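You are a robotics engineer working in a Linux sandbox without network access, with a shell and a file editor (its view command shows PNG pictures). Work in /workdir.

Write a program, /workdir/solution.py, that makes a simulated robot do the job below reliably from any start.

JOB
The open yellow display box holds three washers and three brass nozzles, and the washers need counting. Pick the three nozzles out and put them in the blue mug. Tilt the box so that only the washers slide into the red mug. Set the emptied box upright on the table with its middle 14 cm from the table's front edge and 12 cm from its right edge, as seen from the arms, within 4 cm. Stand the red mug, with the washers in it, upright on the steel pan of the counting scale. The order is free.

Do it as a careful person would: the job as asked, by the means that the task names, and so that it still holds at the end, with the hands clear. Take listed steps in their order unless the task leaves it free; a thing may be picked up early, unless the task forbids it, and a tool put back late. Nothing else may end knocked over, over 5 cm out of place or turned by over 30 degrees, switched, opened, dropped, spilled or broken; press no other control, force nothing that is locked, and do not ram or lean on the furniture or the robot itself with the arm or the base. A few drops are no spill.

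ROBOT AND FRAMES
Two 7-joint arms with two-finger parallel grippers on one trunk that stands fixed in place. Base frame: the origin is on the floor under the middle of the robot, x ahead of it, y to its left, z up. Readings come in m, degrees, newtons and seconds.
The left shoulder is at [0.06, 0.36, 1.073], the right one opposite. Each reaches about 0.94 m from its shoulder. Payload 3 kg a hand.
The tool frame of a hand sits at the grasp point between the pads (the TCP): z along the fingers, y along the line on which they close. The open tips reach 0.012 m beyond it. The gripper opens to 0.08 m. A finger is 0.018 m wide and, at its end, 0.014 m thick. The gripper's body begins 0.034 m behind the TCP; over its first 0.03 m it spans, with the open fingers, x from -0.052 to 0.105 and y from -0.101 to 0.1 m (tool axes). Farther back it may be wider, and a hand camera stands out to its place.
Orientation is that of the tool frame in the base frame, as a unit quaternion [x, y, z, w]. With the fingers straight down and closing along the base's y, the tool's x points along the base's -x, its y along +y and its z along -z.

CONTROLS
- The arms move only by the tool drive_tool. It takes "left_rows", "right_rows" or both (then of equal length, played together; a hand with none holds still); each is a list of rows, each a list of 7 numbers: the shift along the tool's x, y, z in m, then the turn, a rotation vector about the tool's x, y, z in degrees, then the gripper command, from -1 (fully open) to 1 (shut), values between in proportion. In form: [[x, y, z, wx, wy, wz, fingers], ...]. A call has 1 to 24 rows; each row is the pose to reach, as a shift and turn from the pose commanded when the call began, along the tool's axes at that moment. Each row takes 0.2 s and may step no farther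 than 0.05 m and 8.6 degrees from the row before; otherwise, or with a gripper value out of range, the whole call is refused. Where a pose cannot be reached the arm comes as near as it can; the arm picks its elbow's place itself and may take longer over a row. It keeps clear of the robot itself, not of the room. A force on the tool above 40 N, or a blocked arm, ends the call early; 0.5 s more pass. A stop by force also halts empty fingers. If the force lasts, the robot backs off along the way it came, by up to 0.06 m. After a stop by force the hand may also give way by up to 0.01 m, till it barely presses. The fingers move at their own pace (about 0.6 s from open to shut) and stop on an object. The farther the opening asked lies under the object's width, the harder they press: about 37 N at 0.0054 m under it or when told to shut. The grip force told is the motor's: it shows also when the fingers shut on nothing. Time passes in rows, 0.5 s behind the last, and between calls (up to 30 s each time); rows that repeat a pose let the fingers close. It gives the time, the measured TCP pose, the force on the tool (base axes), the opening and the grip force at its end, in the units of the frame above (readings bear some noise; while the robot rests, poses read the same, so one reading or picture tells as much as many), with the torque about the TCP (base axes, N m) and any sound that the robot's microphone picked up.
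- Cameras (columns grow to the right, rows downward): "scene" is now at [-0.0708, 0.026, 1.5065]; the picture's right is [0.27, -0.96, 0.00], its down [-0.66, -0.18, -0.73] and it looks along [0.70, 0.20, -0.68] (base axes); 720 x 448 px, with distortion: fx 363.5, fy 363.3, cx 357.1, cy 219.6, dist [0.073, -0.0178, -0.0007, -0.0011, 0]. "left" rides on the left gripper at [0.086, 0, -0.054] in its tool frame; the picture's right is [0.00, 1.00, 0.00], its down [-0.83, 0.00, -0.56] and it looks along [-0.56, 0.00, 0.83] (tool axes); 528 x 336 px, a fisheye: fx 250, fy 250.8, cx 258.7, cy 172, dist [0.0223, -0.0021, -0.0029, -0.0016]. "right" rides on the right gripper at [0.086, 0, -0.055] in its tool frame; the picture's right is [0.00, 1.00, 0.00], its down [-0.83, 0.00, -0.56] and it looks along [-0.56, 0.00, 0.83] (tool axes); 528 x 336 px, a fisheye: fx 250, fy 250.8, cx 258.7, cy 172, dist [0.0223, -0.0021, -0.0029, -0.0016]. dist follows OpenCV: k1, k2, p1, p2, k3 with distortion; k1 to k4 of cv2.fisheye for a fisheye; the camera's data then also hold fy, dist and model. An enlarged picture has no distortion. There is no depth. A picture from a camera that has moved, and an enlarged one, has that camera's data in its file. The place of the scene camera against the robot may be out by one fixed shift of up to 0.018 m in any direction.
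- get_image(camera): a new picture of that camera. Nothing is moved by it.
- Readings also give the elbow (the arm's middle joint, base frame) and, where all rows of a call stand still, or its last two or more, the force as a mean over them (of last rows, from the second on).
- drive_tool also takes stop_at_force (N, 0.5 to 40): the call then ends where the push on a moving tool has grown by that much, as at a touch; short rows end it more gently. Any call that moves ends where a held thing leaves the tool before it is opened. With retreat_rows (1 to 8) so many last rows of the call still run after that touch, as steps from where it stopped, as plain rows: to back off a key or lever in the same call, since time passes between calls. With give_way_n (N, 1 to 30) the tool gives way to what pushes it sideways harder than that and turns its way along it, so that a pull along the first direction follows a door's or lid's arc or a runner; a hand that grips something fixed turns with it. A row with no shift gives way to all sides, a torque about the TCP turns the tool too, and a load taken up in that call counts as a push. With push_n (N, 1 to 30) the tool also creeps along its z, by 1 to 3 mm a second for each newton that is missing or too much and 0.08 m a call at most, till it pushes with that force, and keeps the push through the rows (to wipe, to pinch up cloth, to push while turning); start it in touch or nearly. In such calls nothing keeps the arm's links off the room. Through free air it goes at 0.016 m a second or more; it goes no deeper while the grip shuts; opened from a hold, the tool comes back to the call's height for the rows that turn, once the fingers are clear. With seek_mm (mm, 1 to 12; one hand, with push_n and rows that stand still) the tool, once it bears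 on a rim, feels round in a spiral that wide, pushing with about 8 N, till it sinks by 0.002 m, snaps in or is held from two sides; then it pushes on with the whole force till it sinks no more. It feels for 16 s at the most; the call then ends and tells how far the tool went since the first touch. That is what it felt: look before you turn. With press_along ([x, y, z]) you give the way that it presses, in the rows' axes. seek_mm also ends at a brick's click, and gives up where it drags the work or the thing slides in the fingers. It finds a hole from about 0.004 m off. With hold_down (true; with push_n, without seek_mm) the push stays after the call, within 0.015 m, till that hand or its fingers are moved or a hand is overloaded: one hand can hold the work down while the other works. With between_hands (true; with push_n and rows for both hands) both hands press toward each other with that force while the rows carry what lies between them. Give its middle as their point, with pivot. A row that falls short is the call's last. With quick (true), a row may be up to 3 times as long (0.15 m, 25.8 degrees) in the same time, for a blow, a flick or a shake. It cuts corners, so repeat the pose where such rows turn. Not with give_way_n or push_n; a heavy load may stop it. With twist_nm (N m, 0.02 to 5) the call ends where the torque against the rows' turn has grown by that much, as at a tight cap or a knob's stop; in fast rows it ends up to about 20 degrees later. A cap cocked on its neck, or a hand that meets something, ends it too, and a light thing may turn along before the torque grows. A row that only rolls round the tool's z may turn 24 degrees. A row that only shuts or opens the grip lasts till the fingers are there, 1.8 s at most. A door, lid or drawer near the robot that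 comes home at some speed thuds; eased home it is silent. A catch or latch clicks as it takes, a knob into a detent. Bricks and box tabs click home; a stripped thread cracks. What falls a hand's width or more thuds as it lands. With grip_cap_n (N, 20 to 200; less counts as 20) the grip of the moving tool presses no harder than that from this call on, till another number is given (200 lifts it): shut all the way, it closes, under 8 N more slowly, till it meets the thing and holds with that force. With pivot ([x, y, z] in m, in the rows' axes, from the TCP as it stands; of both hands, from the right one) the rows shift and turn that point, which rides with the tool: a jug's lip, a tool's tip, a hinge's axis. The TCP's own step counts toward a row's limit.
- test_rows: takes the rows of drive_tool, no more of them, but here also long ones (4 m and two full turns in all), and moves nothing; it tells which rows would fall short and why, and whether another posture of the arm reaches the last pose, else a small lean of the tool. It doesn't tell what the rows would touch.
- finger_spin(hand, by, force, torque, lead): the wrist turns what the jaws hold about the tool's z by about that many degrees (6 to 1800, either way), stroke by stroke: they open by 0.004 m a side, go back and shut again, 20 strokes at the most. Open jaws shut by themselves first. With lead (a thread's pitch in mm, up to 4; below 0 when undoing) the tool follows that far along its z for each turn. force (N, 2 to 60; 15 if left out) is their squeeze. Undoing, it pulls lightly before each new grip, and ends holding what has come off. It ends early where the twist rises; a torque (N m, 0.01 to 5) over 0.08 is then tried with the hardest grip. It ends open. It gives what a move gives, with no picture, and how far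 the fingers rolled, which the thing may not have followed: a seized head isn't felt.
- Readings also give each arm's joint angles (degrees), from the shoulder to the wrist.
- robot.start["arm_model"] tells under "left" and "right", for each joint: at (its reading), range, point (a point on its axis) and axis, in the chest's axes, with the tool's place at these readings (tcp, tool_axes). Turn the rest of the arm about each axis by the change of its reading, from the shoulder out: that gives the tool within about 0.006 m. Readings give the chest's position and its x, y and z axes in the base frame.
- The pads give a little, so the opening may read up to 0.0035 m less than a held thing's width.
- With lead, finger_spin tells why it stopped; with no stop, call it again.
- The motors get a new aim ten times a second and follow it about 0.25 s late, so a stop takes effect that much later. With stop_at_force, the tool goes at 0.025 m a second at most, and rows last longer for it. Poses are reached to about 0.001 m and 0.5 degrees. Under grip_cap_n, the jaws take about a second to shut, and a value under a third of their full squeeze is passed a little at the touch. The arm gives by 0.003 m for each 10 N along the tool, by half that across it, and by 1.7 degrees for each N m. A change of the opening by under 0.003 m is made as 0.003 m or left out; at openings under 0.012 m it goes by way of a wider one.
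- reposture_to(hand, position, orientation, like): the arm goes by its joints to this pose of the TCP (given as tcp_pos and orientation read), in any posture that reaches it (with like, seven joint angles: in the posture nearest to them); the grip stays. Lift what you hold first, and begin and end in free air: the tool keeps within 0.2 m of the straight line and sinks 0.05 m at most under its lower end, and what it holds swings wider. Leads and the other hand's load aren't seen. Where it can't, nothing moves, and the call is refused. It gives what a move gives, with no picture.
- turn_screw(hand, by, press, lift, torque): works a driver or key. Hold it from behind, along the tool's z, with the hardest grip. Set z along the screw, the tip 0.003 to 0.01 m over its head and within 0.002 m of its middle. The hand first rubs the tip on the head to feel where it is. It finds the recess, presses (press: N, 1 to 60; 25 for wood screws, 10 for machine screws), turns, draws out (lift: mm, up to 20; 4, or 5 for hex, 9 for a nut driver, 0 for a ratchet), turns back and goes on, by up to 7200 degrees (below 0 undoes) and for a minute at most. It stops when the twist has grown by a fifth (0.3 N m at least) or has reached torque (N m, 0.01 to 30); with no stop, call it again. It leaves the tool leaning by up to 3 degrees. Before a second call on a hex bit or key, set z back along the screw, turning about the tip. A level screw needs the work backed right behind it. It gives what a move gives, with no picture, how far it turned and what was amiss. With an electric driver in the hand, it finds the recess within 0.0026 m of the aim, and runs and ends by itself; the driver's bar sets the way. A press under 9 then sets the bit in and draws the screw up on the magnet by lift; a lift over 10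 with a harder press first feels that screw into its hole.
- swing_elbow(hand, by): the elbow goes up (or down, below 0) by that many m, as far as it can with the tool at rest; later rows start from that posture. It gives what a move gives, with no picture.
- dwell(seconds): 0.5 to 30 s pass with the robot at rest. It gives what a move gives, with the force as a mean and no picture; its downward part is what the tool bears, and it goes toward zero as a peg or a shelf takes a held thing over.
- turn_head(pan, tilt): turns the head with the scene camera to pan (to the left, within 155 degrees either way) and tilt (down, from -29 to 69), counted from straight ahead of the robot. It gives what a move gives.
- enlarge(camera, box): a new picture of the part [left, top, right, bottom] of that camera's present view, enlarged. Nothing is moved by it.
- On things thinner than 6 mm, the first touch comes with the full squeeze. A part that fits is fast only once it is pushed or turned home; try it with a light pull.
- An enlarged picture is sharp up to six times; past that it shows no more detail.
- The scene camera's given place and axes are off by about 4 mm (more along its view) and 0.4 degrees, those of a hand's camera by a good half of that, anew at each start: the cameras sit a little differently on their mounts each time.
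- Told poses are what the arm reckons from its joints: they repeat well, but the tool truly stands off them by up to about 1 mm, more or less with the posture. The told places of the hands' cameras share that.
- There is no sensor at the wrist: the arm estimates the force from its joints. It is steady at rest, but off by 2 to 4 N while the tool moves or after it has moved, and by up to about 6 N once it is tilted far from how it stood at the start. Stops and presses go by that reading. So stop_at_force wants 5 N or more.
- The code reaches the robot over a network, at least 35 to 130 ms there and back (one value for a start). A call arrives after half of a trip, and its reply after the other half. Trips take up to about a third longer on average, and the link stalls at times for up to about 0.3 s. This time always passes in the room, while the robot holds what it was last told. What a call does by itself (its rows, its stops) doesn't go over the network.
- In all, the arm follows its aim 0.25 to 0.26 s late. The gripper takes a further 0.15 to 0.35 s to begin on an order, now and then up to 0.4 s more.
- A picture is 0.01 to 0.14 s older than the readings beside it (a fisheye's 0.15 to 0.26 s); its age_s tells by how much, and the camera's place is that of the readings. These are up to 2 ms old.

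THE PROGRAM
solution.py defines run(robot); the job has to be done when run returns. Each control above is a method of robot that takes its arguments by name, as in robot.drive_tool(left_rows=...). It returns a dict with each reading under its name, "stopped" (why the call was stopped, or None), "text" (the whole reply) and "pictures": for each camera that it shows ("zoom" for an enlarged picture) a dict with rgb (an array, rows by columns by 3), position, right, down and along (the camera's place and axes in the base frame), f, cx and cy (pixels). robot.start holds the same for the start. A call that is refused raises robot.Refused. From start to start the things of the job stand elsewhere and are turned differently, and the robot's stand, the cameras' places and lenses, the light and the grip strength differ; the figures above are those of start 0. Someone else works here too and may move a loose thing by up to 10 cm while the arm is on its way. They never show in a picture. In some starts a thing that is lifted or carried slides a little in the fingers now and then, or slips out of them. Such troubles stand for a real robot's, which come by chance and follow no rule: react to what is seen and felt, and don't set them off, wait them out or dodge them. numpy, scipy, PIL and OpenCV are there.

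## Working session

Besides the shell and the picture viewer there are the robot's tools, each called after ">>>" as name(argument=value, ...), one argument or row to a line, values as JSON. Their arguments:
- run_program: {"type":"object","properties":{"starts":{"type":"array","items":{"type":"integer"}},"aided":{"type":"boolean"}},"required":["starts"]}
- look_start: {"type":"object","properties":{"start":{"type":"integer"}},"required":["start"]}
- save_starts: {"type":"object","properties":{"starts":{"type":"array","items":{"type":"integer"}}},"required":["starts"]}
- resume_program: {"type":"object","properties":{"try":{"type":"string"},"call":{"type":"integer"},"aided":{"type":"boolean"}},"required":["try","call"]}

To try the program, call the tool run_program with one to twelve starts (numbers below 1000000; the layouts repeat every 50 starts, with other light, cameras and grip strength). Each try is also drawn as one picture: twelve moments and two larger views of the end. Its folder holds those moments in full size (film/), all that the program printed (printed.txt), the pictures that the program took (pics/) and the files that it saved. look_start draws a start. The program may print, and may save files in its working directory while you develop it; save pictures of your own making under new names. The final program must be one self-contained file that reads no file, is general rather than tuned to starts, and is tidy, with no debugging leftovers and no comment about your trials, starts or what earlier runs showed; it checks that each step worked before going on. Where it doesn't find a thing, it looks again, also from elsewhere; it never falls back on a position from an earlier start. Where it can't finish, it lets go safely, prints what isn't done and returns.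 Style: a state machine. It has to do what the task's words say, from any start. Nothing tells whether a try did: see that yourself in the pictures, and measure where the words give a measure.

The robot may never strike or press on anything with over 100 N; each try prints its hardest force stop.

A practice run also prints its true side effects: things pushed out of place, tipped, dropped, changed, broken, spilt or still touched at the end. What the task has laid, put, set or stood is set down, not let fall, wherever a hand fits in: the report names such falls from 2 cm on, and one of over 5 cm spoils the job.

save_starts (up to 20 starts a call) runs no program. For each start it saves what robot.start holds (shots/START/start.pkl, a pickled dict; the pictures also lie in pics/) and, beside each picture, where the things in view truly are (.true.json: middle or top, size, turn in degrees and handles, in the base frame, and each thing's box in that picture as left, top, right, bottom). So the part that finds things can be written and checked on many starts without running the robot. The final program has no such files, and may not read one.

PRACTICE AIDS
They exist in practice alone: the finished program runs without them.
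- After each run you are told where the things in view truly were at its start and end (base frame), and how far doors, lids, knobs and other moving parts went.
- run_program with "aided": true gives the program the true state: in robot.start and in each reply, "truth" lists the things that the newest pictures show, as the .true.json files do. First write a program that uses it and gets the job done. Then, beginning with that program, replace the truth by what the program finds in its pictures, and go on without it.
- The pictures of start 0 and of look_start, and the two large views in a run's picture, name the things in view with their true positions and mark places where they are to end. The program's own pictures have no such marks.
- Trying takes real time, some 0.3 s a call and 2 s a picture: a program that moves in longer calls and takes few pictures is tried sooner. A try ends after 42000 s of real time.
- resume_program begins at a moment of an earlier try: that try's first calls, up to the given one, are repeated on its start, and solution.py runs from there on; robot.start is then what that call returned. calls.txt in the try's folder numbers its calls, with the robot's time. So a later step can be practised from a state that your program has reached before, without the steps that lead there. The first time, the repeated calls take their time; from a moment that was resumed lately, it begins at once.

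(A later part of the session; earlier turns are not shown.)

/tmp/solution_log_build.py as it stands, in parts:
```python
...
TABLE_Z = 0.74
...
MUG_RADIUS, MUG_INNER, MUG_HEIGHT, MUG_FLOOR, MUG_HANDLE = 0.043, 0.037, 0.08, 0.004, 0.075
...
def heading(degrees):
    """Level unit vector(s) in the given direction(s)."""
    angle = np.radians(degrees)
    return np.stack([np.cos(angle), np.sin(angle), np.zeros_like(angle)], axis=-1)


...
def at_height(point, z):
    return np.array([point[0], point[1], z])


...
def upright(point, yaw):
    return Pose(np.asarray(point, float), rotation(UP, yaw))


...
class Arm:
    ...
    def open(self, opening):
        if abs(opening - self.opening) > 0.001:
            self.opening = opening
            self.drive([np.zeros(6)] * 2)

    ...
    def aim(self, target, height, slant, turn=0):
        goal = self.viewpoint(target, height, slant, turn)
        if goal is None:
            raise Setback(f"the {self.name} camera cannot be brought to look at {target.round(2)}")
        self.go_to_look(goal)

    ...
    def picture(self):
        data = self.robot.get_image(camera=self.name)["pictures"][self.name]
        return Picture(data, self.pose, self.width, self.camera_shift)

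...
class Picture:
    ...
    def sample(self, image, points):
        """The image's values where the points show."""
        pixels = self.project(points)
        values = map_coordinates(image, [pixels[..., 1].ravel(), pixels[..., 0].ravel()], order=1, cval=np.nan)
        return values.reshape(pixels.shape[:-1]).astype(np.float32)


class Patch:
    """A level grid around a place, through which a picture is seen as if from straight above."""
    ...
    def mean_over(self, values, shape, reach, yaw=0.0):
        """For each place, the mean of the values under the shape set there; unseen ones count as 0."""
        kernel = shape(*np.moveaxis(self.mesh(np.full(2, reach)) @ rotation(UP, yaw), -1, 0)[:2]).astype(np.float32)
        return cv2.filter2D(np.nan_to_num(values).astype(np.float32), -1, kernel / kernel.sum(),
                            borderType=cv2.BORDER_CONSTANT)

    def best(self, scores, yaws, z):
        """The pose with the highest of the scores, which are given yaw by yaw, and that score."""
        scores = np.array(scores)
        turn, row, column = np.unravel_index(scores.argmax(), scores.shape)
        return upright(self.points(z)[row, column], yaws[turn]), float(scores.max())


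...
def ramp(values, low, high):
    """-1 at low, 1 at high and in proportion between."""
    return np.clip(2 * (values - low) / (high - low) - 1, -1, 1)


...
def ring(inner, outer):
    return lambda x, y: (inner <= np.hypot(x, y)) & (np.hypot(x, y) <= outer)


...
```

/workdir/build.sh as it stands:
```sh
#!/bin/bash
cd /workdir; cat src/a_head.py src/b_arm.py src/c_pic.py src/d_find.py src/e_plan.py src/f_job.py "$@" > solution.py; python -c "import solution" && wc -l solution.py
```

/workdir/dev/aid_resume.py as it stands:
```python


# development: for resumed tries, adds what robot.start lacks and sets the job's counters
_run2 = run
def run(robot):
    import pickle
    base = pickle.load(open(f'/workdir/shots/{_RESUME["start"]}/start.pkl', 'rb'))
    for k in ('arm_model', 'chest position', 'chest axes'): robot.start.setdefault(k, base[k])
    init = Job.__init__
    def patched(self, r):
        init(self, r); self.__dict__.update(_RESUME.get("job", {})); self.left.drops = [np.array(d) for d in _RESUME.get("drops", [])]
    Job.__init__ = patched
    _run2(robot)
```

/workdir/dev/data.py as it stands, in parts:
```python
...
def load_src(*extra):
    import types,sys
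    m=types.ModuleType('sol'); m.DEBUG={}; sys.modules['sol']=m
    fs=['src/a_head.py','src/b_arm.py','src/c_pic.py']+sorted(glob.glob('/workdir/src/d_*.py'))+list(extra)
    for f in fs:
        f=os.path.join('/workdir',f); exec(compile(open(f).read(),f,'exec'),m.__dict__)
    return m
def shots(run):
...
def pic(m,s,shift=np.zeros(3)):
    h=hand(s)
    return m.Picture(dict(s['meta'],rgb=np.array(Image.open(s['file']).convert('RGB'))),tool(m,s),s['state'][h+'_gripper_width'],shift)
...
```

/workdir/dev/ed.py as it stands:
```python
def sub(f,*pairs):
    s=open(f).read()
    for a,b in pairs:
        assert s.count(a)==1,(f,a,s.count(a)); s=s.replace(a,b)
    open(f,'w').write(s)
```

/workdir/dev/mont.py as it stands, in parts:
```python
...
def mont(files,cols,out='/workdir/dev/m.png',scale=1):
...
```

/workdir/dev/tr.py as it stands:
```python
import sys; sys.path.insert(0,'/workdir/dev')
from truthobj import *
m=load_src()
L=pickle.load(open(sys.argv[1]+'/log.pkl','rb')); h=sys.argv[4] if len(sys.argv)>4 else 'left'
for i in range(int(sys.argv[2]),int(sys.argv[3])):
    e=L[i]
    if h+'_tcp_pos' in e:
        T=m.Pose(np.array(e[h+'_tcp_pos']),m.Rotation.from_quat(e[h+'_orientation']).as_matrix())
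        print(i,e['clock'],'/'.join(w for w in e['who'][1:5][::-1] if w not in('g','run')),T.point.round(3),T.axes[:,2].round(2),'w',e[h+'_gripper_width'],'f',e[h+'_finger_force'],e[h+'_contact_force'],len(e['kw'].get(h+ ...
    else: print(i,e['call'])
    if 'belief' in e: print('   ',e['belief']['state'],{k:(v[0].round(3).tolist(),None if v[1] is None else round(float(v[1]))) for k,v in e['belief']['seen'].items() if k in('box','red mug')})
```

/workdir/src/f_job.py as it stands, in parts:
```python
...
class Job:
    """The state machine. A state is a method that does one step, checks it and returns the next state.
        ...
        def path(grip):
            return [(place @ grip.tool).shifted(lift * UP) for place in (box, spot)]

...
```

View /workdir/dev/m.png

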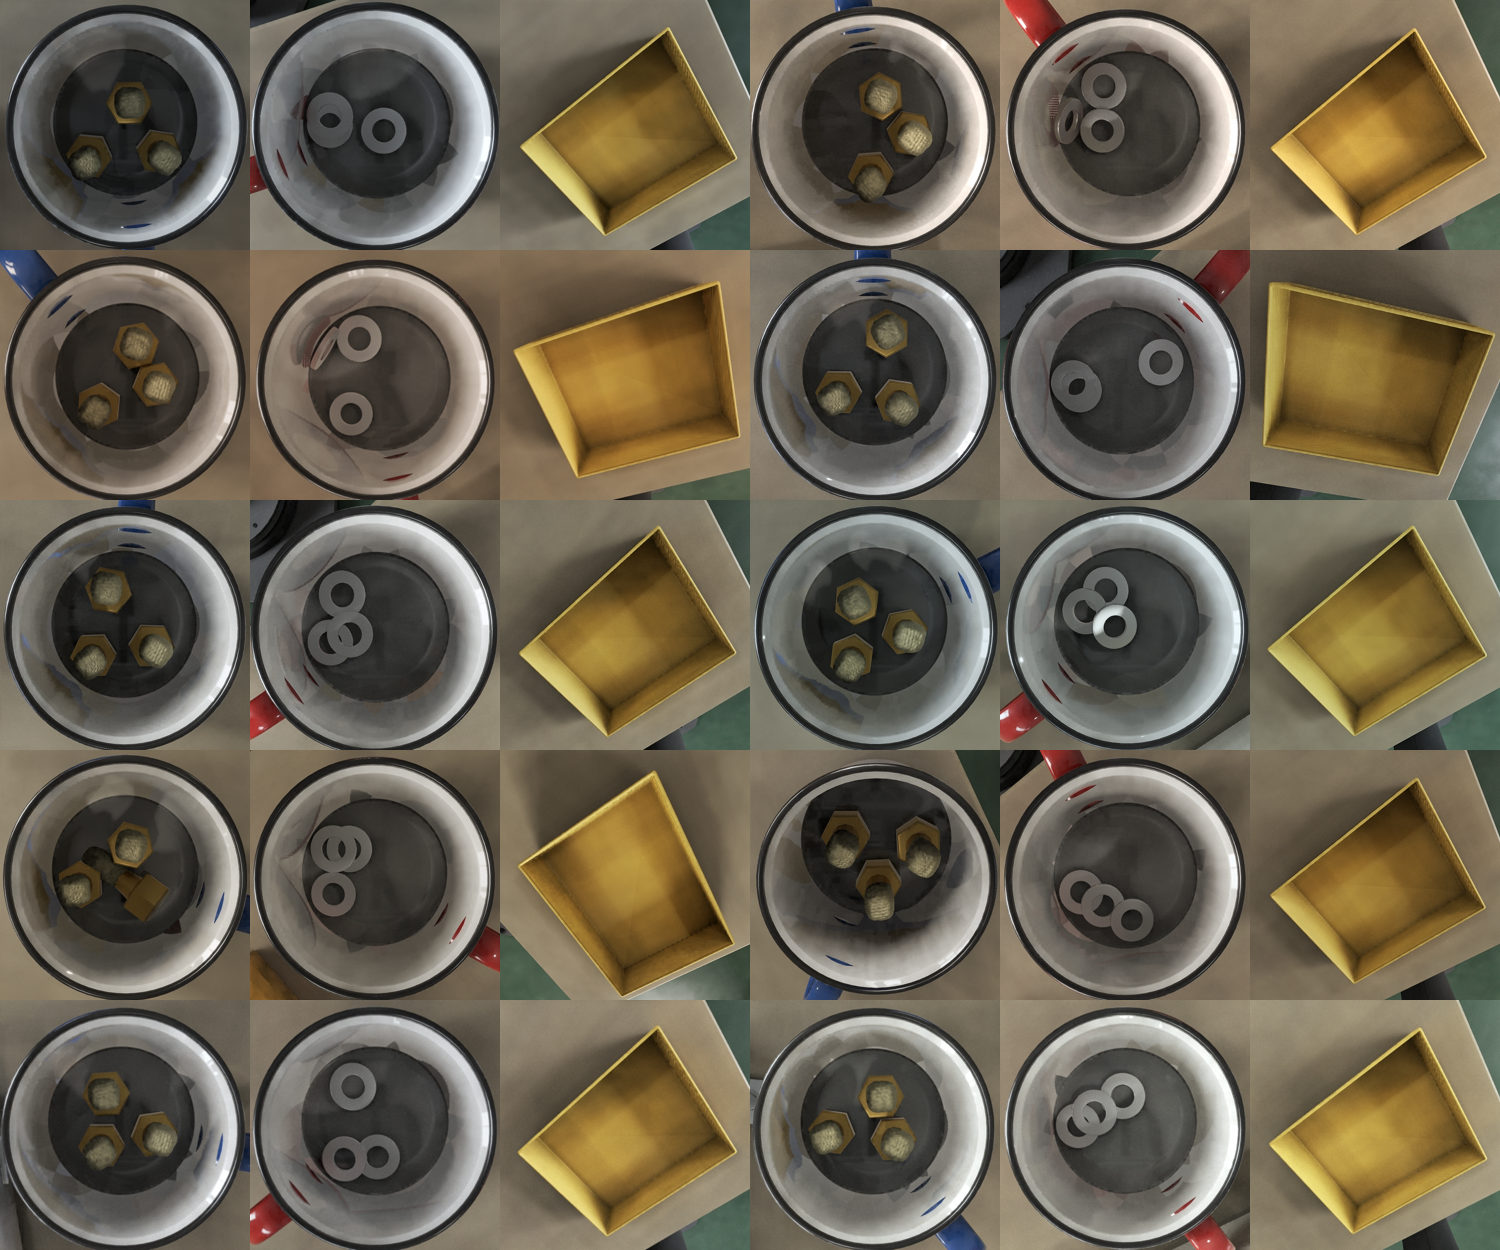

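```bash
cd /workdir && python - <<'E'
import pickle,glob,collections
rows=collections.defaultdict(list)
for f in sorted(glob.glob('runs/0[1-4]*/log.pkl')):
    if f[5:8]<'015' or f[5:8] in('018','019','020','025','026','027','028','029','037','038','039','040','041','042'): continue
    L=pickle.load(open(f,'rb'))
    for i,e in enumerate(L[:-1]):
        if 'grip_cap_n' in e.get('kw',{}):
            h='left' if 'left_rows' in e['kw'] else 'right'
            st=next((w for w in e['who'] if w in('carry_mug','pick_nozzle','bring_box_to_mug','shift_box','return_washers')),'?')
            n=L[i+1]
            if h+'_finger_force' not in n: continue
            rows[st].append((f.split('start')[1].split('/')[0],round(e[h+'_finger_force']),round(1000*e[h+'_gripper_width'],1),round(n[h+'_finger_force']),round(1000*n[h+'_gripper_width'],1),bool(n['stopped'])))
for st in('carry_mug',):
    print(st,' '.join(f"{r[0]}:{r[1]}/{r[2]}>{r[3]}/{r[4]}{'!' if r[5] else ''}" for r in rows[st]))
import numpy as np
for st,v in rows.items():
    a=np.array([(r[1],r[3],r[5]) for r in v],float)
    print(st,len(v),'grip',np.percentile(a[:,0],[0,10,50,90]).round(),'after',np.percentile(a[a[:,2]==0,1],[0,10,50,90]).round(),'lost',a[:,2].sum(),'grip of lost',np.sort(a[a[:,2]==1,0]))
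E
```

```text
carry_mug 21:31/4.2>32/4.2 22:20/4.5>20/4.5 23:26/4.7>26/4.7 24:43/4.7>43/4.7 25:43/4.2>43/4.2 27:39/4.0>39/4.0 22:20/4.5>20/4.5 25:43/4.3>43/4.2 26:41/4.3>40/4.3 28:26/3.8>25/2.9 29:39/4.7>39/4.7 30:32/4.7>32/4.7 31:26/4.2>26/3.9 32:38/4.0>38/4.0 33:28/4.8>28/4.8 30:32/4.7>32/4.7 34:26/4.8>26/4.8 35:34/3.1>34/3.1 36:32/4.8>32/4.8 37:21/4.8>21/4.8 38:32/4.8>32/4.8 39:44/4.7>44/4.7 50:42/4.4>41/4.4 53:36/4.8>28/0.0! 57:22/4.4>22/4.4 64:32/4.6>32/4.6 68:33/4.6>33/4.6 72:40/4.0>41/4.0 85:36/3.2>36/3.2 55:24/4.8>24/4.8 59:27/4.6>21/0.0! 59:27/3.5>21/0.0! 59:27/4.8>27/4.8 62:35/3.2>35/3.2 66:39/4.8>39/4.8 70:37/4.8>37/4.8 76:37/4.3>37/4.3 80:33/4.8>33/4.8 52:43/3.3>43/3.3 54:21/4.5>21/4.5 56:41/4.0>42/4.0 58:42/3.4>42/3.4 60:26/3.2>26/3.2 63:24/3.9>25/2.9 65:43/3.8>33/0.0! 65:44/4.0>43/3.6 67:35/4.8>35/4.8 69:39/3.2>39/3.2 71:28/4.3>29/4.3 73:40/4.8>40/4.8 74:42/4.6>42/4.6 75:42/4.6>42/4.6 77:30/4.3>30/3.6 78:35/3.6>36/3.6 79:28/4.8>27/4.8 81:43/4.4>43/4.4 82:22/4.3>16/0.0! 82:22/4.7>22/4.7 83:28/4.7>28/4.7 84:19/4.8>20/4.4 86:35/4.1>36/4.1 87:37/4.6>37/4.6 88:24/3.0>24/3.0 89:23/4.8>23/4.8
shift_box 64 grip [20. 22. 34. 43.] after [20. 22. 34. 43.] lost 0.0 grip of lost []
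pick_nozzle 212 grip [20. 23. 33. 43.] after [ 0. 22. 34. 43.] lost 15.0 grip of lost [24. 24. 27. 28. 32. 32. 32. 32. 32. 33. 33. 40. 41. 43. 44.]
bring_box_to_mug 62 grip [20. 22. 33. 43.] after [20. 22. 33. 42.] lost 0.0 grip of lost []
carry_mug 64 grip [19. 22. 33. 43.] after [20. 22. 33. 43.] lost 5.0 grip of lost [22. 27. 27. 36. 43.]
return_washers 2 grip [32. 32. 32. 32.] after [32. 32. 32. 32.] lost 0.0 grip of lost []
```

```bash
cd /workdir && cat runs/030_start53/states.txt | tr ' ' '\n' | awk -F: '$1>225 && $1<300' | tr '\n' ' '; python dev/tr.py runs/030_start53 238 247; cat src/c_pic.py | head -150
```

```text
230:check_washers 234:carry_mug 243:recover 245:survey 245:inspect_box=0 252:check_washers 263:recover 263:survey 285:inspect_box=0 291:check_washers 238 557.5 carry_mug/go/follow/play [0.542 0.09  0.878] [-0.  0. -1.] w 0.026 f 0.1 [-0.5, 0.0, 0.8] 13 
239 get_image
240 561.4 take/feel/<genexpr>/play [0.542 0.091 0.808] [-0. -0. -1.] w 0.026 f 0.0 [0.6, -1.3, 0.0] 6 
241 563.8 carry_mug/take/take [0.542 0.091 0.808] [ 0. -0. -1.] w 0.0048 f 35.8 [1.0, -1.0, 0.3] 6 
242 565.7 carry_mug/follow/play [0.542 0.091 0.913] [-0. -0. -1.] w 0.0 f 27.9 [0.4, 1.1, -0.2] 13 STOP
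    carry_mug {'box': ([0.495, -0.13, 0.74], 0), 'red mug': ([0.569, 0.063, 0.74], 180)}
243 567.1 recover/release/open [0.542 0.092 0.913] [-0. -0. -1.] w 0.0079 f 0.0 [-0.2, 1.1, -0.2] 2 
244 568.5 release/move/follow/play [0.542 0.092 0.964] [-0. -0. -1.] w 0.0079 f 0.1 [-0.7, 0.0, 1.8] 4 
    survey {'box': ([0.495, -0.13, 0.74], 0), 'red mug': ([0.569, 0.063, 0.74], 180)}
245 570.1 look_at/aim/go_to_look/open [0.542 0.092 0.964] [-0. -0. -1.] w 0.08 f 0.1 [0.0, -0.1, 1.4] 2 
246 573.9 go_to_look/go/follow/play [ 0.499 -0.137  0.927] [-0.05  0.09 -0.99] w 0.08 f 0.0 [0.1, -0.5, 0.8] 16 
# ---------------------------------------------------------------- pictures

class Picture:
    """A picture from a hand's camera. What the hand hides, and what is out of view, reads as NaN."""

    def __init__(self, data, tool, opening, shift):
        self.tool = tool
        self.position = np.array(data["position"], float) + tool.axes @ shift
        self.axes = np.array([data["right"], data["down"], data["along"]], float)
        self.focal = np.array([data["f"], data.get("fy", data["f"])])
        self.centre = np.array([data["cx"], data["cy"]])
        self.fisheye = np.array(data["dist"]) if data.get("model") == "fisheye" else None
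        self.size = np.array(data["rgb"].shape[1::-1])
        logs = np.log(cv2.GaussianBlur(np.asarray(data["rgb"], np.float32), (0, 0), 0.6) + 4)
        red, green, blue = np.moveaxis(logs, -1, 0)
        self.light, self.red, self.yellow = logs.mean(axis=-1), red - green, green - blue
        for part in hand_in_view(opening):
            self.hide(tool.place(part))

    def hide(self, corners):
        """Blanks what the convex body with these corners covers."""
        outline = cv2.convexHull(self.project(corners, 1.6).astype(np.int32))
        for image in (self.light, self.red, self.yellow):
            cv2.fillConvexPoly(image, outline, np.nan)

    def project(self, points, widest=1.04):
        """Pixels (column, row) of points of any array shape; far outside for those out of view."""
        x, y, z = np.moveaxis((np.asarray(points) - self.position) @ self.axes.T, -1, 0)
        radius = np.maximum(np.hypot(x, y), 1e-9)
        angle = np.arctan2(radius, z)
        if self.fisheye is None:
            bent = np.tan(np.minimum(angle, widest))
        else:
            bent = angle * np.polyval([*self.fisheye[::-1], 1], np.minimum(angle, 1.1) ** 2)
        bent = np.where(angle < widest, bent, 50.0)
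        return np.stack([x, y], axis=-1) * (bent / radius)[..., None] * self.focal + self.centre

    def sample(self, image, points):
        """The image's values where the points show."""
        pixels = self.project(points)
        values = map_coordinates(image, [pixels[..., 1].ravel(), pixels[..., 0].ravel()], order=1, cval=np.nan)
        return values.reshape(pixels.shape[:-1]).astype(np.float32)


class Patch:
    """A level grid around a place, through which a picture is seen as if from straight above."""

    def __init__(self, middle, half, step):
        self.step = step
        self.offsets = self.mesh(np.broadcast_to(half, 2))
        self.middle = np.asarray(middle, float)

    def mesh(self, half):
        xs, ys = (self.step * np.arange(-count, count + 1) for count in np.round(half / self.step))
        return np.stack(np.meshgrid(xs, ys, 0.0, indexing="ij"), axis=-1)[:, :, 0]

    def points(self, z):
        return self.offsets + at_height(self.middle, z)

    def mean_over(self, values, shape, reach, yaw=0.0):
        """For each place, the mean of the values under the shape set there; unseen ones count as 0."""
        kernel = shape(*np.moveaxis(self.mesh(np.full(2, reach)) @ rotation(UP, yaw), -1, 0)[:2]).astype(np.float32)
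        return cv2.filter2D(np.nan_to_num(values).astype(np.float32), -1, kernel / kernel.sum(),
                            borderType=cv2.BORDER_CONSTANT)

    def best(self, scores, yaws, z):
        """The pose with the highest of the scores, which are given yaw by yaw, and that score."""
        scores = np.array(scores)
        turn, row, column = np.unravel_index(scores.argmax(), scores.shape)
        return upright(self.points(z)[row, column], yaws[turn]), float(scores.max())


def disk(diameter):
    return cv2.getStructuringElement(cv2.MORPH_ELLIPSE, (2 * int(diameter / 2) + 1,) * 2)


def ramp(values, low, high):
    """-1 at low, 1 at high and in proportion between."""
    return np.clip(2 * (values - low) / (high - low) - 1, -1, 1)


def band(half, inner, outer):
    """The shape that lies between two distances from a rectangle's outline, inward ones negative."""
    def shape(x, y):
        distance = np.maximum(np.abs(x) - half[0], np.abs(y) - half[1])
        return (inner <= distance) & (distance <= outer)
    return shape


def block(first, last, half_width):
    return lambda x, y: (first <= x) & (x <= last) & (np.abs(y) <= half_width)


def ring(inner, outer):
    return lambda x, y: (inner <= np.hypot(x, y)) & (np.hypot(x, y) <= outer)


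def arcs(radius, half_width, spread):
    """The two short pieces of a circle that cross the x axis."""
    return lambda x, y: (np.abs(np.hypot(x, y) - radius) < half_width) & (np.abs(y) < spread * np.abs(x))
```

```bash
cd /workdir && sed -n '1,/^def find_box/p' src/d_find.py | head -190; grep -n "^def \|^class " src/c_pic.py src/d_find.py
```

```text
# ---------------------------------------------------------------- finding the things

# Each finder takes a picture; those for loose things also take the last sighting, if there is one,
# to search around. It returns None where the thing does not show.

WORK_AREA = (np.array([0.6, 0.1]), np.array([0.4, 0.6]))
FRONT_RIGHT = np.array([0.45, -0.2])


def find_corner(picture):
    """The table's front right corner, with x away from the front edge and y away from the right one."""
    patch = Patch(FRONT_RIGHT, 0.36, 0.004)
    table = np.nanmedian(picture.sample(picture.red, Patch([0.5, 0], (0.15, 0.25), 0.01).points(TABLE_Z)))
    warmth = ramp(picture.sample(picture.red, patch.points(TABLE_Z)), table - 0.17, table - 0.02)

    def edges(first, last):
        return [lambda x, y: (first <= x) & (x <= last) & (0 <= y) & (y <= 0.16),
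                lambda x, y: (first <= y) & (y <= last) & (0 <= x) & (x <= 0.16)]

    strips = [(1, shape) for shape in edges(0.001, 0.017)] + [(-1, shape) for shape in edges(-0.017, -0.001)]
    yaws = np.arange(-20, 21, 1.0)
    corner, score = patch.best([np.prod([np.maximum(sign * patch.mean_over(warmth, shape, 0.18, yaw), 0)
                                         for sign, shape in strips], axis=0) ** 0.25 for yaw in yaws], yaws, TABLE_Z)
    return corner if score > 0.5 else None


def box_outline(box, camera):
    """Points on the box's outline as the camera sees it, and the outward directions there."""
    half = np.r_[BOX_HALF, BOX_HEIGHT / 2]
    points, outward = [], []
    for along, first, second in product(range(3), (-1, 1), (-1, 1)):
        edge, one, other = np.roll(np.eye(3), -along, axis=0) * [[1], [first], [second]]
        local = (one + other + np.linspace(-0.9, 0.9, 15)[:, None] * edge) * half + half[2] * UP
        sight = local - box.inverse().place(camera)
        if (sight[0] @ one) * (sight[0] @ other) < 0:
            across = np.cross(sight, edge)
            across *= (np.sign(across @ (one + other)) / np.linalg.norm(across, axis=1))[:, None]
            points.append(local)
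            outward.append(across @ box.axes.T)
    return np.vstack(points), np.vstack(outward)


def fit_box(picture, box, frame, freedom):
    """Fits the box's outline to the edge of the yellow; None if too little of it is seen.

    The freedom tells how far it may be shifted along (m) and turned about (degrees) the frame's axes.
    """
    def moved(by):
        by = by * freedom
        return frame @ Pose(by[:3], Rotation.from_rotvec(by[3:], degrees=True).as_matrix()) @ frame.inverse() @ box

    by = np.zeros(6)
    for reach in (0.014, 0.007, 0.004):
        local, outward = box_outline(moved(by), picture.position)
        offsets = np.arange(-reach, reach, 0.0004)
        probes = moved(by).place(local)[:, None] + offsets[:, None] * outward[:, None]
        yellow = ramp(picture.sample(picture.yellow, probes), 0.24, 0.56)
        drop = np.nan_to_num(-gaussian_filter1d(yellow, 2, axis=1, order=1) / 0.2)
        clear = drop.max(axis=1) > 0.5
        if clear.sum() < 12:
            return None
        edge = probes[np.arange(len(local)), drop.argmax(axis=1)]

        def misses(by):
            return np.r_[((moved(by).place(local) - edge) * outward).sum(axis=1)[clear] / 0.0007, by]
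        by = least_squares(misses, by, loss="soft_l1").x
    seen = np.isfinite(yellow).all(axis=1).sum()
    return moved(by) if (np.abs(misses(by)[:-6]) < 2).sum() > max(12, 0.5 * seen) else None


def find_box(picture, near=None):
src/c_pic.py:3:class Picture:
src/c_pic.py:45:class Patch:
src/c_pic.py:73:def disk(diameter):
src/c_pic.py:77:def ramp(values, low, high):
src/c_pic.py:82:def band(half, inner, outer):
src/c_pic.py:90:def block(first, last, half_width):
src/c_pic.py:94:def ring(inner, outer):
src/c_pic.py:98:def arcs(radius, half_width, spread):
src/d_find.py:10:def find_corner(picture):
src/d_find.py:27:def box_outline(box, camera):
src/d_find.py:43:def fit_box(picture, box, frame, freedom):
src/d_find.py:71:def find_box(picture, near=None):
src/d_find.py:86:def rim_scores(picture, patch, z):
src/d_find.py:99:def mug_looks(picture, foot, colour):
src/d_find.py:118:def mug_colour(picture, foot):
src/d_find.py:128:def find_mug(colour, picture, near=None):
src/d_find.py:147:def find_pan(picture):
src/d_find.py:174:def nozzle_cues(picture, spot):
src/d_find.py:186:def find_nozzles(pictures, patch, floor, looks, possible):
src/d_find.py:214:def nozzles_in_box(pictures, box):
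src/d_find.py:220:def nozzles_on_table(pictures, middle, solids):
src/d_find.py:226:def find_washers(picture, middle, half, floor, least):
src/d_find.py:251:def washers_in_box(picture, box):
src/d_find.py:256:def washers_in_mug(picture, mug):
src/d_find.py:260:def washers_on_table(picture, middle, solids, pan):
src/d_find.py:266:def camera_shift(pictures, box):
src/d_find.py:275:def brass_in(picture, mug):
```

```bash
cd /workdir && sed -n '86,146p;226,250p' src/d_find.py; python - <<'E'
import sys; sys.path.insert(0,'dev')
from data import *; from mont import mont
S=[s for s in shots('runs/030_start53') if 252<=s['i']<=275 and s['cam']=='left']
print([s['i'] for s in S])
mont([s['file'] for s in S[:6]],3,scale=1.1)
E
```

```text
def rim_scores(picture, patch, z):
    """For each place, how much of a mug's dark rim runs round it at that height; 1 at the most."""
    light = picture.sample(picture.light, patch.points(z))
    scores = []
    for way in np.arange(0, 180, 22.5):
        down, right, _ = 0.004 / patch.step * heading(way)
        sides = [cv2.warpAffine(light, np.array([[1, 0, sign * right], [0, 1, sign * down]]), light.shape[::-1],
                                borderValue=np.nan) for sign in (-1, 1)]
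        darker = (np.minimum(*sides) + np.mean(sides, axis=0)) / 2 - light
        scores.append(patch.mean_over(np.tanh(darker / 0.15), arcs(MUG_RADIUS, 0.0011, 0.2), 0.046, way))
    return np.mean(scores, axis=0)


def mug_looks(picture, foot, colour):
    """How much of the colour shows on the wall and on the handle of a mug standing there, and the handle's way."""
    strength = (np.minimum(picture.red, picture.red - picture.yellow + 0.2) if colour == "red"
                else 0.2 - 0.75 * (picture.red + picture.yellow))
    turns = np.arange(0, 360, 5.0)
    ways = heading(turns)[:, None]
    wall = foot + MUG_INNER * ways + np.linspace(0.01, 0.065, 8)[:, None] * UP
    wall = wall[((picture.position - wall)[:, 0] * ways[:, 0]).sum(axis=1) > 0.01]
    bow = foot + HANDLE_BOW[:, :1] * ways + HANDLE_BOW[:, 1:] * UP
    sight = picture.position - bow
    rising = [bow + sight * share * (foot[2] + MUG_HEIGHT - bow[..., 2:]) / sight[..., 2:] for share in (0, 0.5, 1)]
    sinking = [bow - sight * share * (bow[..., 2:] - foot[2]) / sight[..., 2:] for share in (0.3, 0.6, 1)]
    apart = np.linalg.norm((np.array(rising + sinking) - foot)[..., :2], axis=-1).min(axis=0) > MUG_RADIUS
    on_wall, on_bow = (np.nan_to_num(ramp(picture.sample(strength, points), 0.28, 0.5) / 2 + 0.5)
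                       for points in (wall, bow))
    on_bow = gaussian_filter1d((on_bow * apart).mean(axis=1), 1, mode="wrap")
    return on_wall.sum() / max(on_wall.size, 80), on_bow.max(), turns[on_bow.argmax()] if on_bow.max() > 0.4 else None


def mug_colour(picture, foot):
    """The colour on the wall of a mug standing there, else that on its handle, and the handle's way."""
    looks = {colour: mug_looks(picture, foot, colour) for colour in ("red", "blue")}
    for part in (0, 1):
        colour = max(looks, key=lambda colour: looks[colour][part])
        if looks[colour][part] > 0.3:
            return colour, looks[colour][2]
    return None, None


def find_mug(colour, picture, near=None):
    """The upright mug of that colour, by its rim. One that is still where it was need not show its colour."""
    z = TABLE_Z if near is None else near.point[2]
    rim = z + MUG_HEIGHT - 0.002
    patch = Patch(*WORK_AREA, 0.0015) if near is None else Patch(near.point, 0.2, 0.0015)
    scores = np.max([rim_scores(picture, patch, rim + off) for off in (-0.004, 0.004)], axis=0)
    for _ in range(4):
        place, _ = patch.best([scores], [0], z)
        scores[np.linalg.norm(patch.points(z) - place.point, axis=-1) < MUG_RADIUS] = 0
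        fine = Patch(place.point, 0.06, 0.0007)
        place, score = fine.best([rim_scores(picture, fine, rim + off) - 15 * abs(off)
                                  for off in np.linspace(-0.006, 0.006, 7)], np.zeros(7), z)
        shown, handle = mug_colour(picture, place.point)
        unmoved = near is not None and level_distance(place.point, near.point) < 0.02
        if score > 0.28 and (shown == colour or shown is None and unmoved):
            return Mug(place.point, near.handle if unmoved and handle is None else handle)
    return None


def find_washers(picture, middle, half, floor, least):
    """The places of the washers that lie flat on that floor, by their outer and inner edges.

    The edges of one that has been found do not count for the next.
    """
    patch = Patch(middle, half, 0.0006)
    points = patch.points(floor + WASHER_THICK)
    slopes = np.array([np.gradient(cv2.GaussianBlur(picture.sample(image, points), (0, 0), 1))
                       for image in (picture.light, picture.yellow)])
    radii, ways = (WASHER_RADIUS, WASHER_RADIUS / 2), np.arange(0, 180, 15.0)
    steep = np.array([np.hypot(*np.tensordot(heading(way)[:2], slopes, (0, 1))) for way in ways])
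    edges = np.tanh((steep - 1.5 * np.roll(steep, len(ways) // 2, axis=0)) / 0.03)
    washers = []
    while len(washers) < COUNT:
        rounds = [np.mean([patch.mean_over(edge, arcs(radius, 0.0007, 0.15), 0.014, way)
                           for edge, way in zip(edges, ways)], axis=0) for radius in radii]
        place, score = patch.best([np.min(rounds, axis=0)], [0], floor)
        if score < least:
            break
        washers.append(place.point)
        off = np.linalg.norm((points - place.point)[..., :2], axis=-1)
        edges[:, np.min([np.abs(off - radius) for radius in radii], axis=0) < 0.0016] = 0
    return washers


[254, 256, 258, 260, 262, 268, 270, 272, 274]
```

View /workdir/dev/m.png

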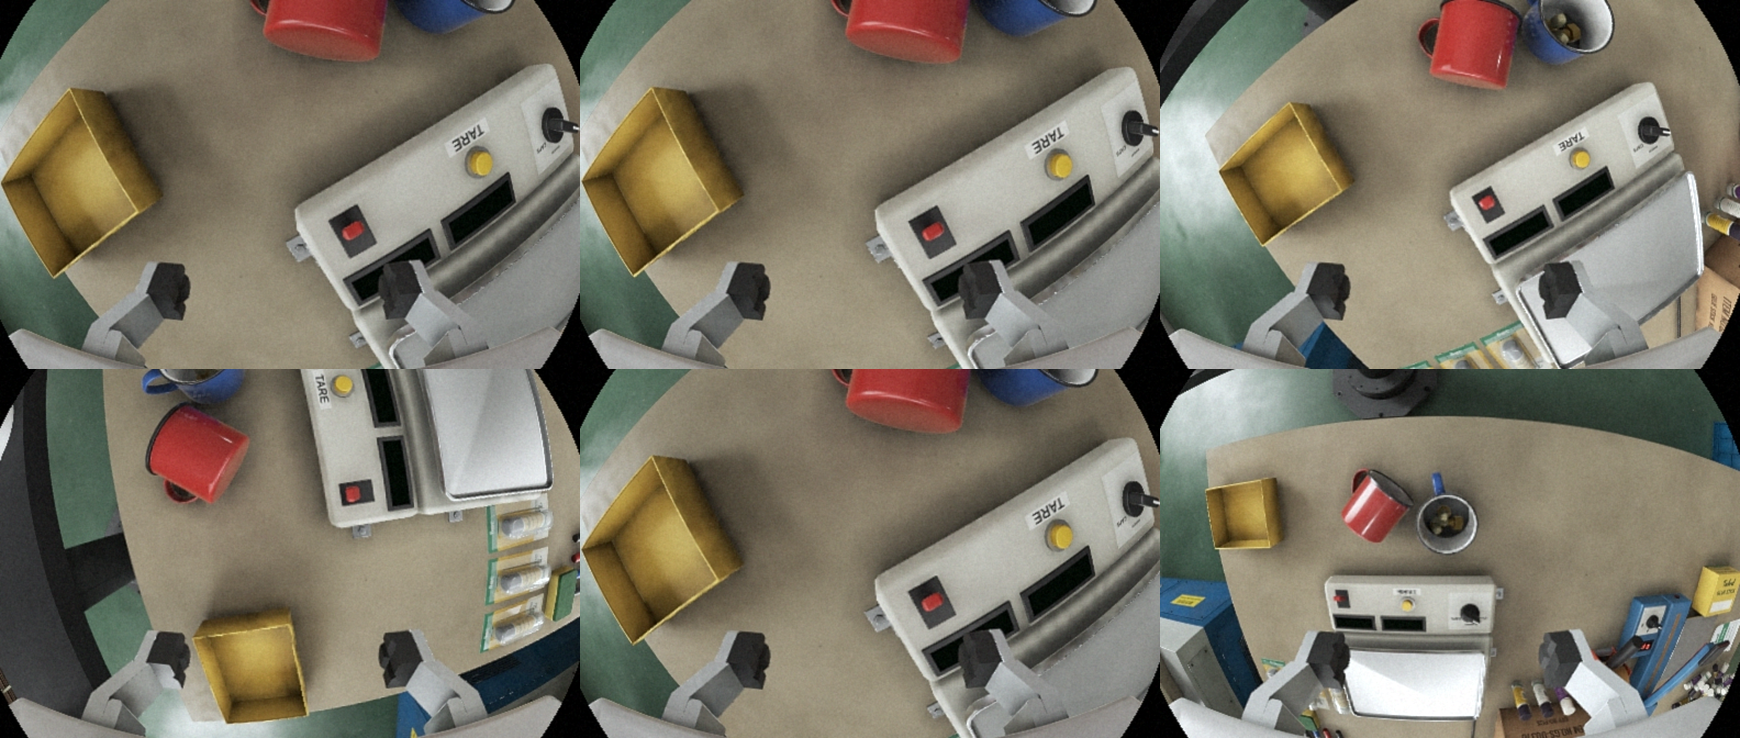

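```bash
cd /workdir && cp -r src src_before_righting && cat > /tmp/res.py <<'E'
_RESUME=dict(start=3,job=dict(delivered=3,brass=0.3,pours=1,box_set_down=True))
E
cat > /tmp/exp.py <<'E'

def run(robot):
    job = Job(robot); arm = job.left
    for place, h, turn in (((0.542, 0.091), 0.36, 0), ((0.47, 0.12), 0.26, 0), ((0.47, 0.12), 0.26, -90), ((0.5, 0.15), 0.3, -160)):
        arm.aim(at_height(place, TABLE_Z), h, 0, turn); arm.picture()
    print([t for t in robot.log[-1]['truth'] if 'mug' in t['name'] or 'washer' in t['name']])
E
./build.sh /tmp/res.py /tmp/exp.py dev/aid_log.py dev/aid_resume.py
```

```text
1618 solution.py
```

>>> resume_program(
  try="030_start53",
  call=244,
  aided=true,
)

```text
start 53: the program ran to its end; ended at 588 s after 11 calls; force stops 0; side effects: mug tipped; mug was dropped, not set down; enamel mug was let fall 7 cm into its place; picture: runs/045_start53/film.png
truly, at the start (base frame, m): glue nozzle middle [0.725, -0.07, 0.766], turned 90.0 degrees; enamel mug middle [0.499, 0.251, 0.78], turned -167.0 degrees; glue nozzle middle [0.735, -0.11, 0.766], turned 90.0 degrees; glue nozzle middle [0.725, -0.15, 0.766], turned 90.0 degrees; display box middle [0.73, -0.11, 0.765], turned -90.0 degrees; enamel mug middle [0.553, 0.062, 0.78], turned -178.0 degrees; washer middle [0.765, -0.15, 0.745], turned 90.0 degrees; washer middle [0.695, -0.11, 0.745], turned 90.0 degrees; washer middle [0.765, -0.07, 0.745], turned 90.0 degrees; packing table middle [0.85, 0.57, 0.37], turned 90.0 degrees; scale pan top [0.825, 0.19, 0.82], turned -90.0 degrees; counting scale article dial middle [0.67, 0.295, 0.801], turned to 0.0 degrees (shut 0.0, open 120.0); counting scale tare button middle [0.654, 0.19, 0.796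], slid to -0.0 (shut 0.0, open 0.004); counting scale power switch middle [0.64, 0.075, 0.804], turned to -0.0 degrees (shut 0.0, open 56.0); counting scale pan middle [0.825, 0.19, 0.819], slid to 0.0015 (shut 0.0, open 0.016)
truly, at the end (base frame, m): glue nozzle middle [0.529, 0.24, 0.766], turned 111.0 degrees; enamel mug middle [0.499, 0.252, 0.78], turned -168.0 degrees; glue nozzle middle [0.522, 0.258, 0.759], turned -30.0 degrees; glue nozzle middle [0.507, 0.251, 0.766], turned -13.0 degrees; display box middle [0.494, -0.131, 0.765], turned -90.0 degrees; enamel mug middle [0.484, 0.137, 0.774], turned -132.0 degrees; packing table middle [0.85, 0.57, 0.37], turned 90.0 degrees; scale pan top [0.825, 0.19, 0.82], turned -90.0 degrees; counting scale power switch middle [0.64, 0.075, 0.804], turned to -0.0 degrees (shut 0.0, open 56.0); counting scale tare button middle [0.654, 0.19, 0.796], slid to -0.0 (shut 0.0, open 0.004); counting scale article dial middle [0.67, 0.295, 0.801], turned to 0.0 degrees (shut 0.0, open 120.0); counting scale pan middle [0.825, 0.19, 0.819], slid to 0.0015 (shut 0.0, open 0.016)
truly, parts that move: counting scale article dial turns from 0 (shut) to 120 (open) degrees: 0 at the start, 0 to 0 on the way, 0 at the end; counting scale tare button slides from 0 (shut) to 4 (open) mm: -0 at the start, -0 to -0 on the way, -0 at the end; counting scale power switch turns from 0 (shut) to 56 (open) degrees: -0 at the start, -0 to -0 on the way, -0 at the end; counting scale pan slides from 0 (shut) to 16 (open) mm: 1.5 at the start, 1.5 to 1.5 on the way, 1.5 at the end
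[{'name': 'enamel mug', 'centre': [0.499, 0.252, 0.78], 'size': [0.118, 0.086, 0.08], 'yaw': -168.0, 'tilt': 0, 'foot_top_z': [0.74, 0.82], 'handles': [[0.444, 0.24, 0.791]]}, {'name': 'enamel mug', 'centre': [0.484, 0.137, 0.774], 'size': [0.118, 0.086, 0.08], 'yaw': -132.0, 'tilt': 88, 'foot_top_z': [0.706, 0.843], 'handles': [[0.443, 0.108, 0.746]]}, {'name': 'washer', 'centre': [0.49, 0.136, 0.749], 'size': [0.024, 0.024, 0.003], 'yaw': 161.0, 'tilt': 17, 'foot_top_z': [0.743, 0.755]}, {'name': 'washer', 'centre': [0.512, 0.134, 0.748], 'size': [0.024, 0.024, 0.003], 'yaw': -18.0, 'tilt': 14, 'foot_top_z': [0.743, 0.753]}]
```

```bash
cd /workdir && python - <<'E'
import sys; sys.path.insert(0,'dev')
from data import *; from mont import mont
S=[s for s in shots('runs/045_start53') if s['cam']=='left' and s['i']>0]
print([s['file'] for s in S])
mont([s['file'] for s in S],2,scale=1.2)
E
```

```text
['runs/045_start53/pics/294_left.png', 'runs/045_start53/pics/296_left.png', 'runs/045_start53/pics/298_left.png', 'runs/045_start53/pics/300_left.png']
```

View /workdir/dev/m.png

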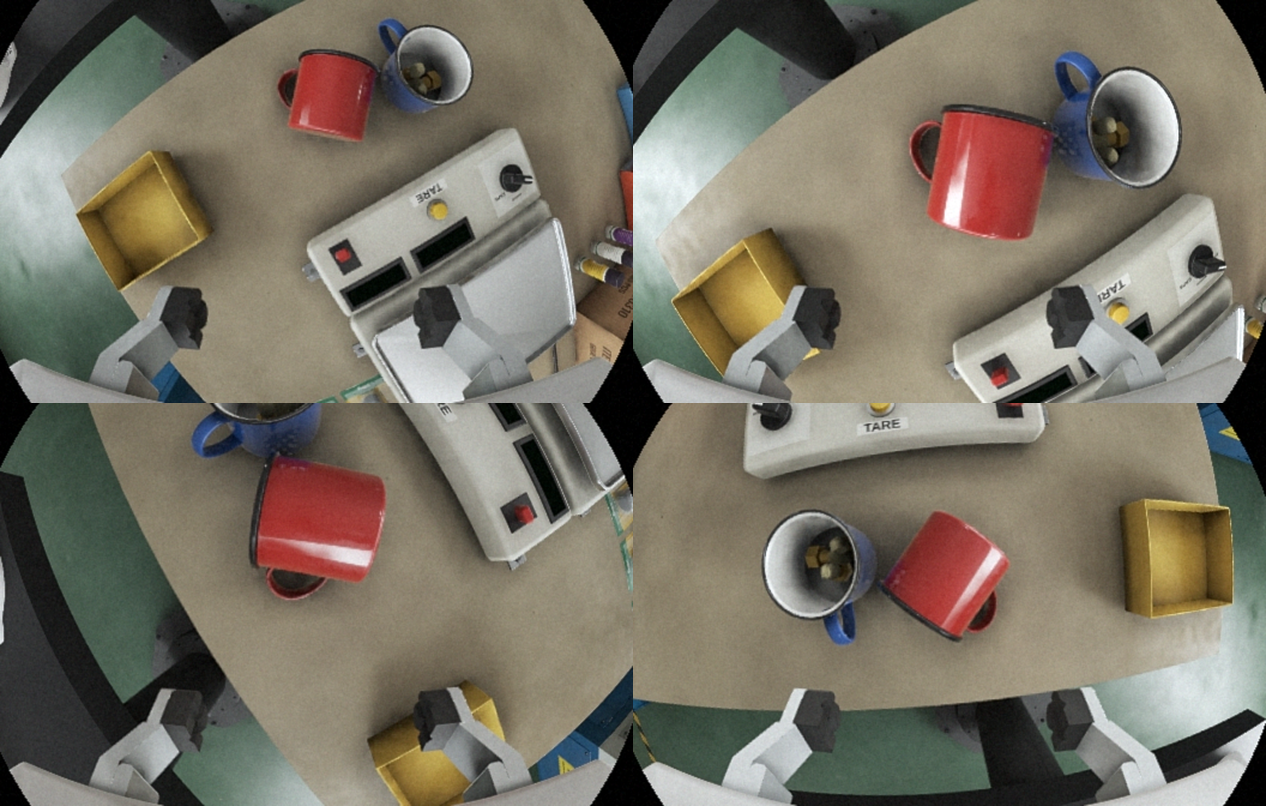

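```bash
cd /workdir && PYTHONPATH=dev python - <<'E'
from ed import sub
sub('src/d_find.py',
('''    strength = (np.minimum(picture.red, picture.red - picture.yellow + 0.2) if colour == "red"
                else 0.2 - 0.75 * (picture.red + picture.yellow))
    turns = np.arange(0, 360, 5.0)
''','''    turns = np.arange(0, 360, 5.0)
'''),
('''    on_wall, on_bow = (np.nan_to_num(ramp(picture.sample(strength, points), 0.28, 0.5) / 2 + 0.5)
                       for points in (wall, bow))
''','''    on_wall, on_bow = (enamel(picture, colour, points) for points in (wall, bow))
'''),
('''def mug_looks(picture, foot, colour):''','''def enamel(picture, colour, points):
    """How clearly that colour of enamel shows at the points, from 0 to 1."""
    red, yellow = picture.sample(picture.red, points), picture.sample(picture.yellow, points)
    strength = np.minimum(red, red - yellow + 0.2) if colour == "red" else 0.2 - 0.75 * (red + yellow)
    return np.nan_to_num(ramp(strength, 0.28, 0.5) / 2 + 0.5)


def mug_looks(picture, foot, colour):'''),
('''def find_pan(picture):''','''def find_lying_mug(picture, near):
    """The red mug on its side, by its wall and its dark rim: the place under its middle, with x toward its mouth."""
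    patch = Patch(near, 0.25, 0.003)
    red = enamel(picture, "red", patch.points(TABLE_Z + MUG_RADIUS))
    place, _ = patch.best([patch.mean_over(red, ring(0, MUG_RADIUS), MUG_RADIUS)], [0], TABLE_Z)
    fine, yaws, scores = Patch(place.point, 0.016, 0.002), np.arange(0, 360, 4.0), []
    arc = np.roll(heading(np.linspace(15, 165, 9)), 1, axis=-1)
    hoops = np.array([[x, 0, MUG_RADIUS] + radius * arc for x, radius in LYING_HOOPS])
    for yaw in yaws:
        points = fine.points(TABLE_Z) + upright(np.zeros(3), yaw).place(hoops)[:, :, None, None]
        behind, *wall, rim, ahead = enamel(picture, "red", points).mean(axis=1)
        darker = np.nan_to_num(np.diff(picture.sample(picture.light, points[-2:]), axis=0)[0])
        scores.append(np.mean(wall, axis=0) - (behind + rim + ahead) / 3 + np.tanh(darker / 0.3).mean(axis=0))
    mug, score = fine.best(scores, yaws, TABLE_Z)
    DEBUG['score'] = score; DEBUG['scores'] = np.array(scores).max(axis=(1, 2))
    return mug if score > 1.2 else None


def find_pan(picture):'''),
('''FRONT_RIGHT = np.array([0.45, -0.2])
''','''FRONT_RIGHT = np.array([0.45, -0.2])

# Circles about a mug's axis, by their place along it and their radius: behind it, on its wall, on its rim, ahead.
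LYING_HOOPS = [(-0.044, 0.039), (-0.033, 0.039), (0, 0.04), (0.032, 0.041), (0.038, 0.042), (0.045, 0.042)]
'''))
E
cat > dev/t_lying.py <<'E'
import sys,time; sys.path.insert(0,'/workdir/dev')
from data import *
m=load_src()
for r,lo,hi in eval(sys.argv[1]):
  for s in shots(r):
    if s['cam']!='left' or not lo<=s['i']<=hi: continue
    p=pic(m,s); t=time.time()
    near=m.at_height(p.position,0.74)
    g=m.find_lying_mug(p,near); sc=m.DEBUG['scores']; k=sc.argmax()
    print(r[5:],s['i'],None if g is None else (g.point[:2].round(3),round(g.yaw)),round(m.DEBUG['score'],2),[round(np.roll(sc,-k-q)[np.r_[-6:7]].max(),2) for q in(22,45,67)],round(time.time()-t,1))
E
python dev/t_lying.py "[('runs/045_start53',1,99),('runs/030_start53',252,285),('runs/044_start82',160,200)]"
```

```text
045_start53 5 (array([0.495, 0.142]), 140) 1.9 [np.float32(1.35), np.float32(1.13), np.float32(1.24)] 0.4
045_start53 7 (array([0.493, 0.142]), 144) 1.69 [np.float32(1.11), np.float32(1.15), np.float32(1.09)] 0.4
045_start53 9 (array([0.492, 0.144]), 144) 1.77 [np.float32(1.19), np.float32(1.15), np.float32(1.24)] 0.4
045_start53 11 (array([0.494, 0.145]), 140) 1.73 [np.float32(1.42), np.float32(1.03), np.float32(1.28)] 0.4
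030_start53 254 None 0.82 [np.float32(0.48), np.float32(0.4), np.float32(0.66)] 0.4
030_start53 256 None 0.85 [np.float32(0.53), np.float32(0.42), np.float32(0.71)] 0.3
030_start53 258 (array([0.496, 0.135]), -136) 1.35 [np.float32(1.01), np.float32(1.32), np.float32(1.2)] 0.3
030_start53 260 (array([0.493, 0.144]), 140) 1.76 [np.float32(1.71), np.float32(1.1), np.float32(1.43)] 0.3
030_start53 262 None 0.84 [np.float32(0.54), np.float32(0.44), np.float32(0.73)] 0.3
030_start53 268 None 1.14 [np.float32(0.85), np.float32(1.13), np.float32(1.08)] 0.3
030_start53 270 None 0.51 [np.float32(0.19), np.float32(0.14), np.float32(0.17)] 0.3
030_start53 272 (array([0.495, 0.14 ]), 144) 1.37 [np.float32(1.0), np.float32(1.07), np.float32(1.18)] 0.3
030_start53 274 None 1.0 [np.float32(0.36), np.float32(0.75), np.float32(0.48)] 0.3
030_start53 276 (array([0.487, 0.14 ]), 140) 1.45 [np.float32(1.12), np.float32(0.96), np.float32(1.13)] 0.3
030_start53 284 (array([0.506, 0.157]), 140) 1.56 [np.float32(0.67), np.float32(1.21), np.float32(0.79)] 0.3
044_start82 164 None 0.73 [np.float32(0.25), np.float32(0.07), np.float32(0.38)] 0.3
044_start82 167 None 1.03 [np.float32(0.75), np.float32(0.87), np.float32(0.42)] 0.3
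044_start82 171 None 1.03 [np.float32(0.72), np.float32(0.13), np.float32(0.49)] 0.3
044_start82 174 None 1.01 [np.float32(0.69), np.float32(0.4), np.float32(0.58)] 0.3
044_start82 177 None 1.01 [np.float32(0.8), np.float32(0.49), np.float32(0.49)] 0.4
044_start82 181 None 0.99 [np.float32(0.83), np.float32(0.69), np.float32(0.52)] 0.4
044_start82 184 None 0.0 [np.float32(0.0), np.float32(0.0), np.float32(0.0)] 0.3
044_start82 187 None 1.0 [np.float32(0.77), np.float32(0.69), np.float32(0.47)] 0.3
044_start82 190 None 0.78 [np.float32(0.53), np.float32(0.32), np.float32(0.29)] 0.3
044_start82 193 None 1.09 [np.float32(1.03), np.float32(0.86), np.float32(0.91)] 0.3
044_start82 196 None 0.62 [np.float32(0.48), np.float32(0.43), np.float32(0.4)] 0.3
044_start82 199 None 0.0 [np.float32(0.0), np.float32(0.0), np.float32(0.0)] 0.3
```

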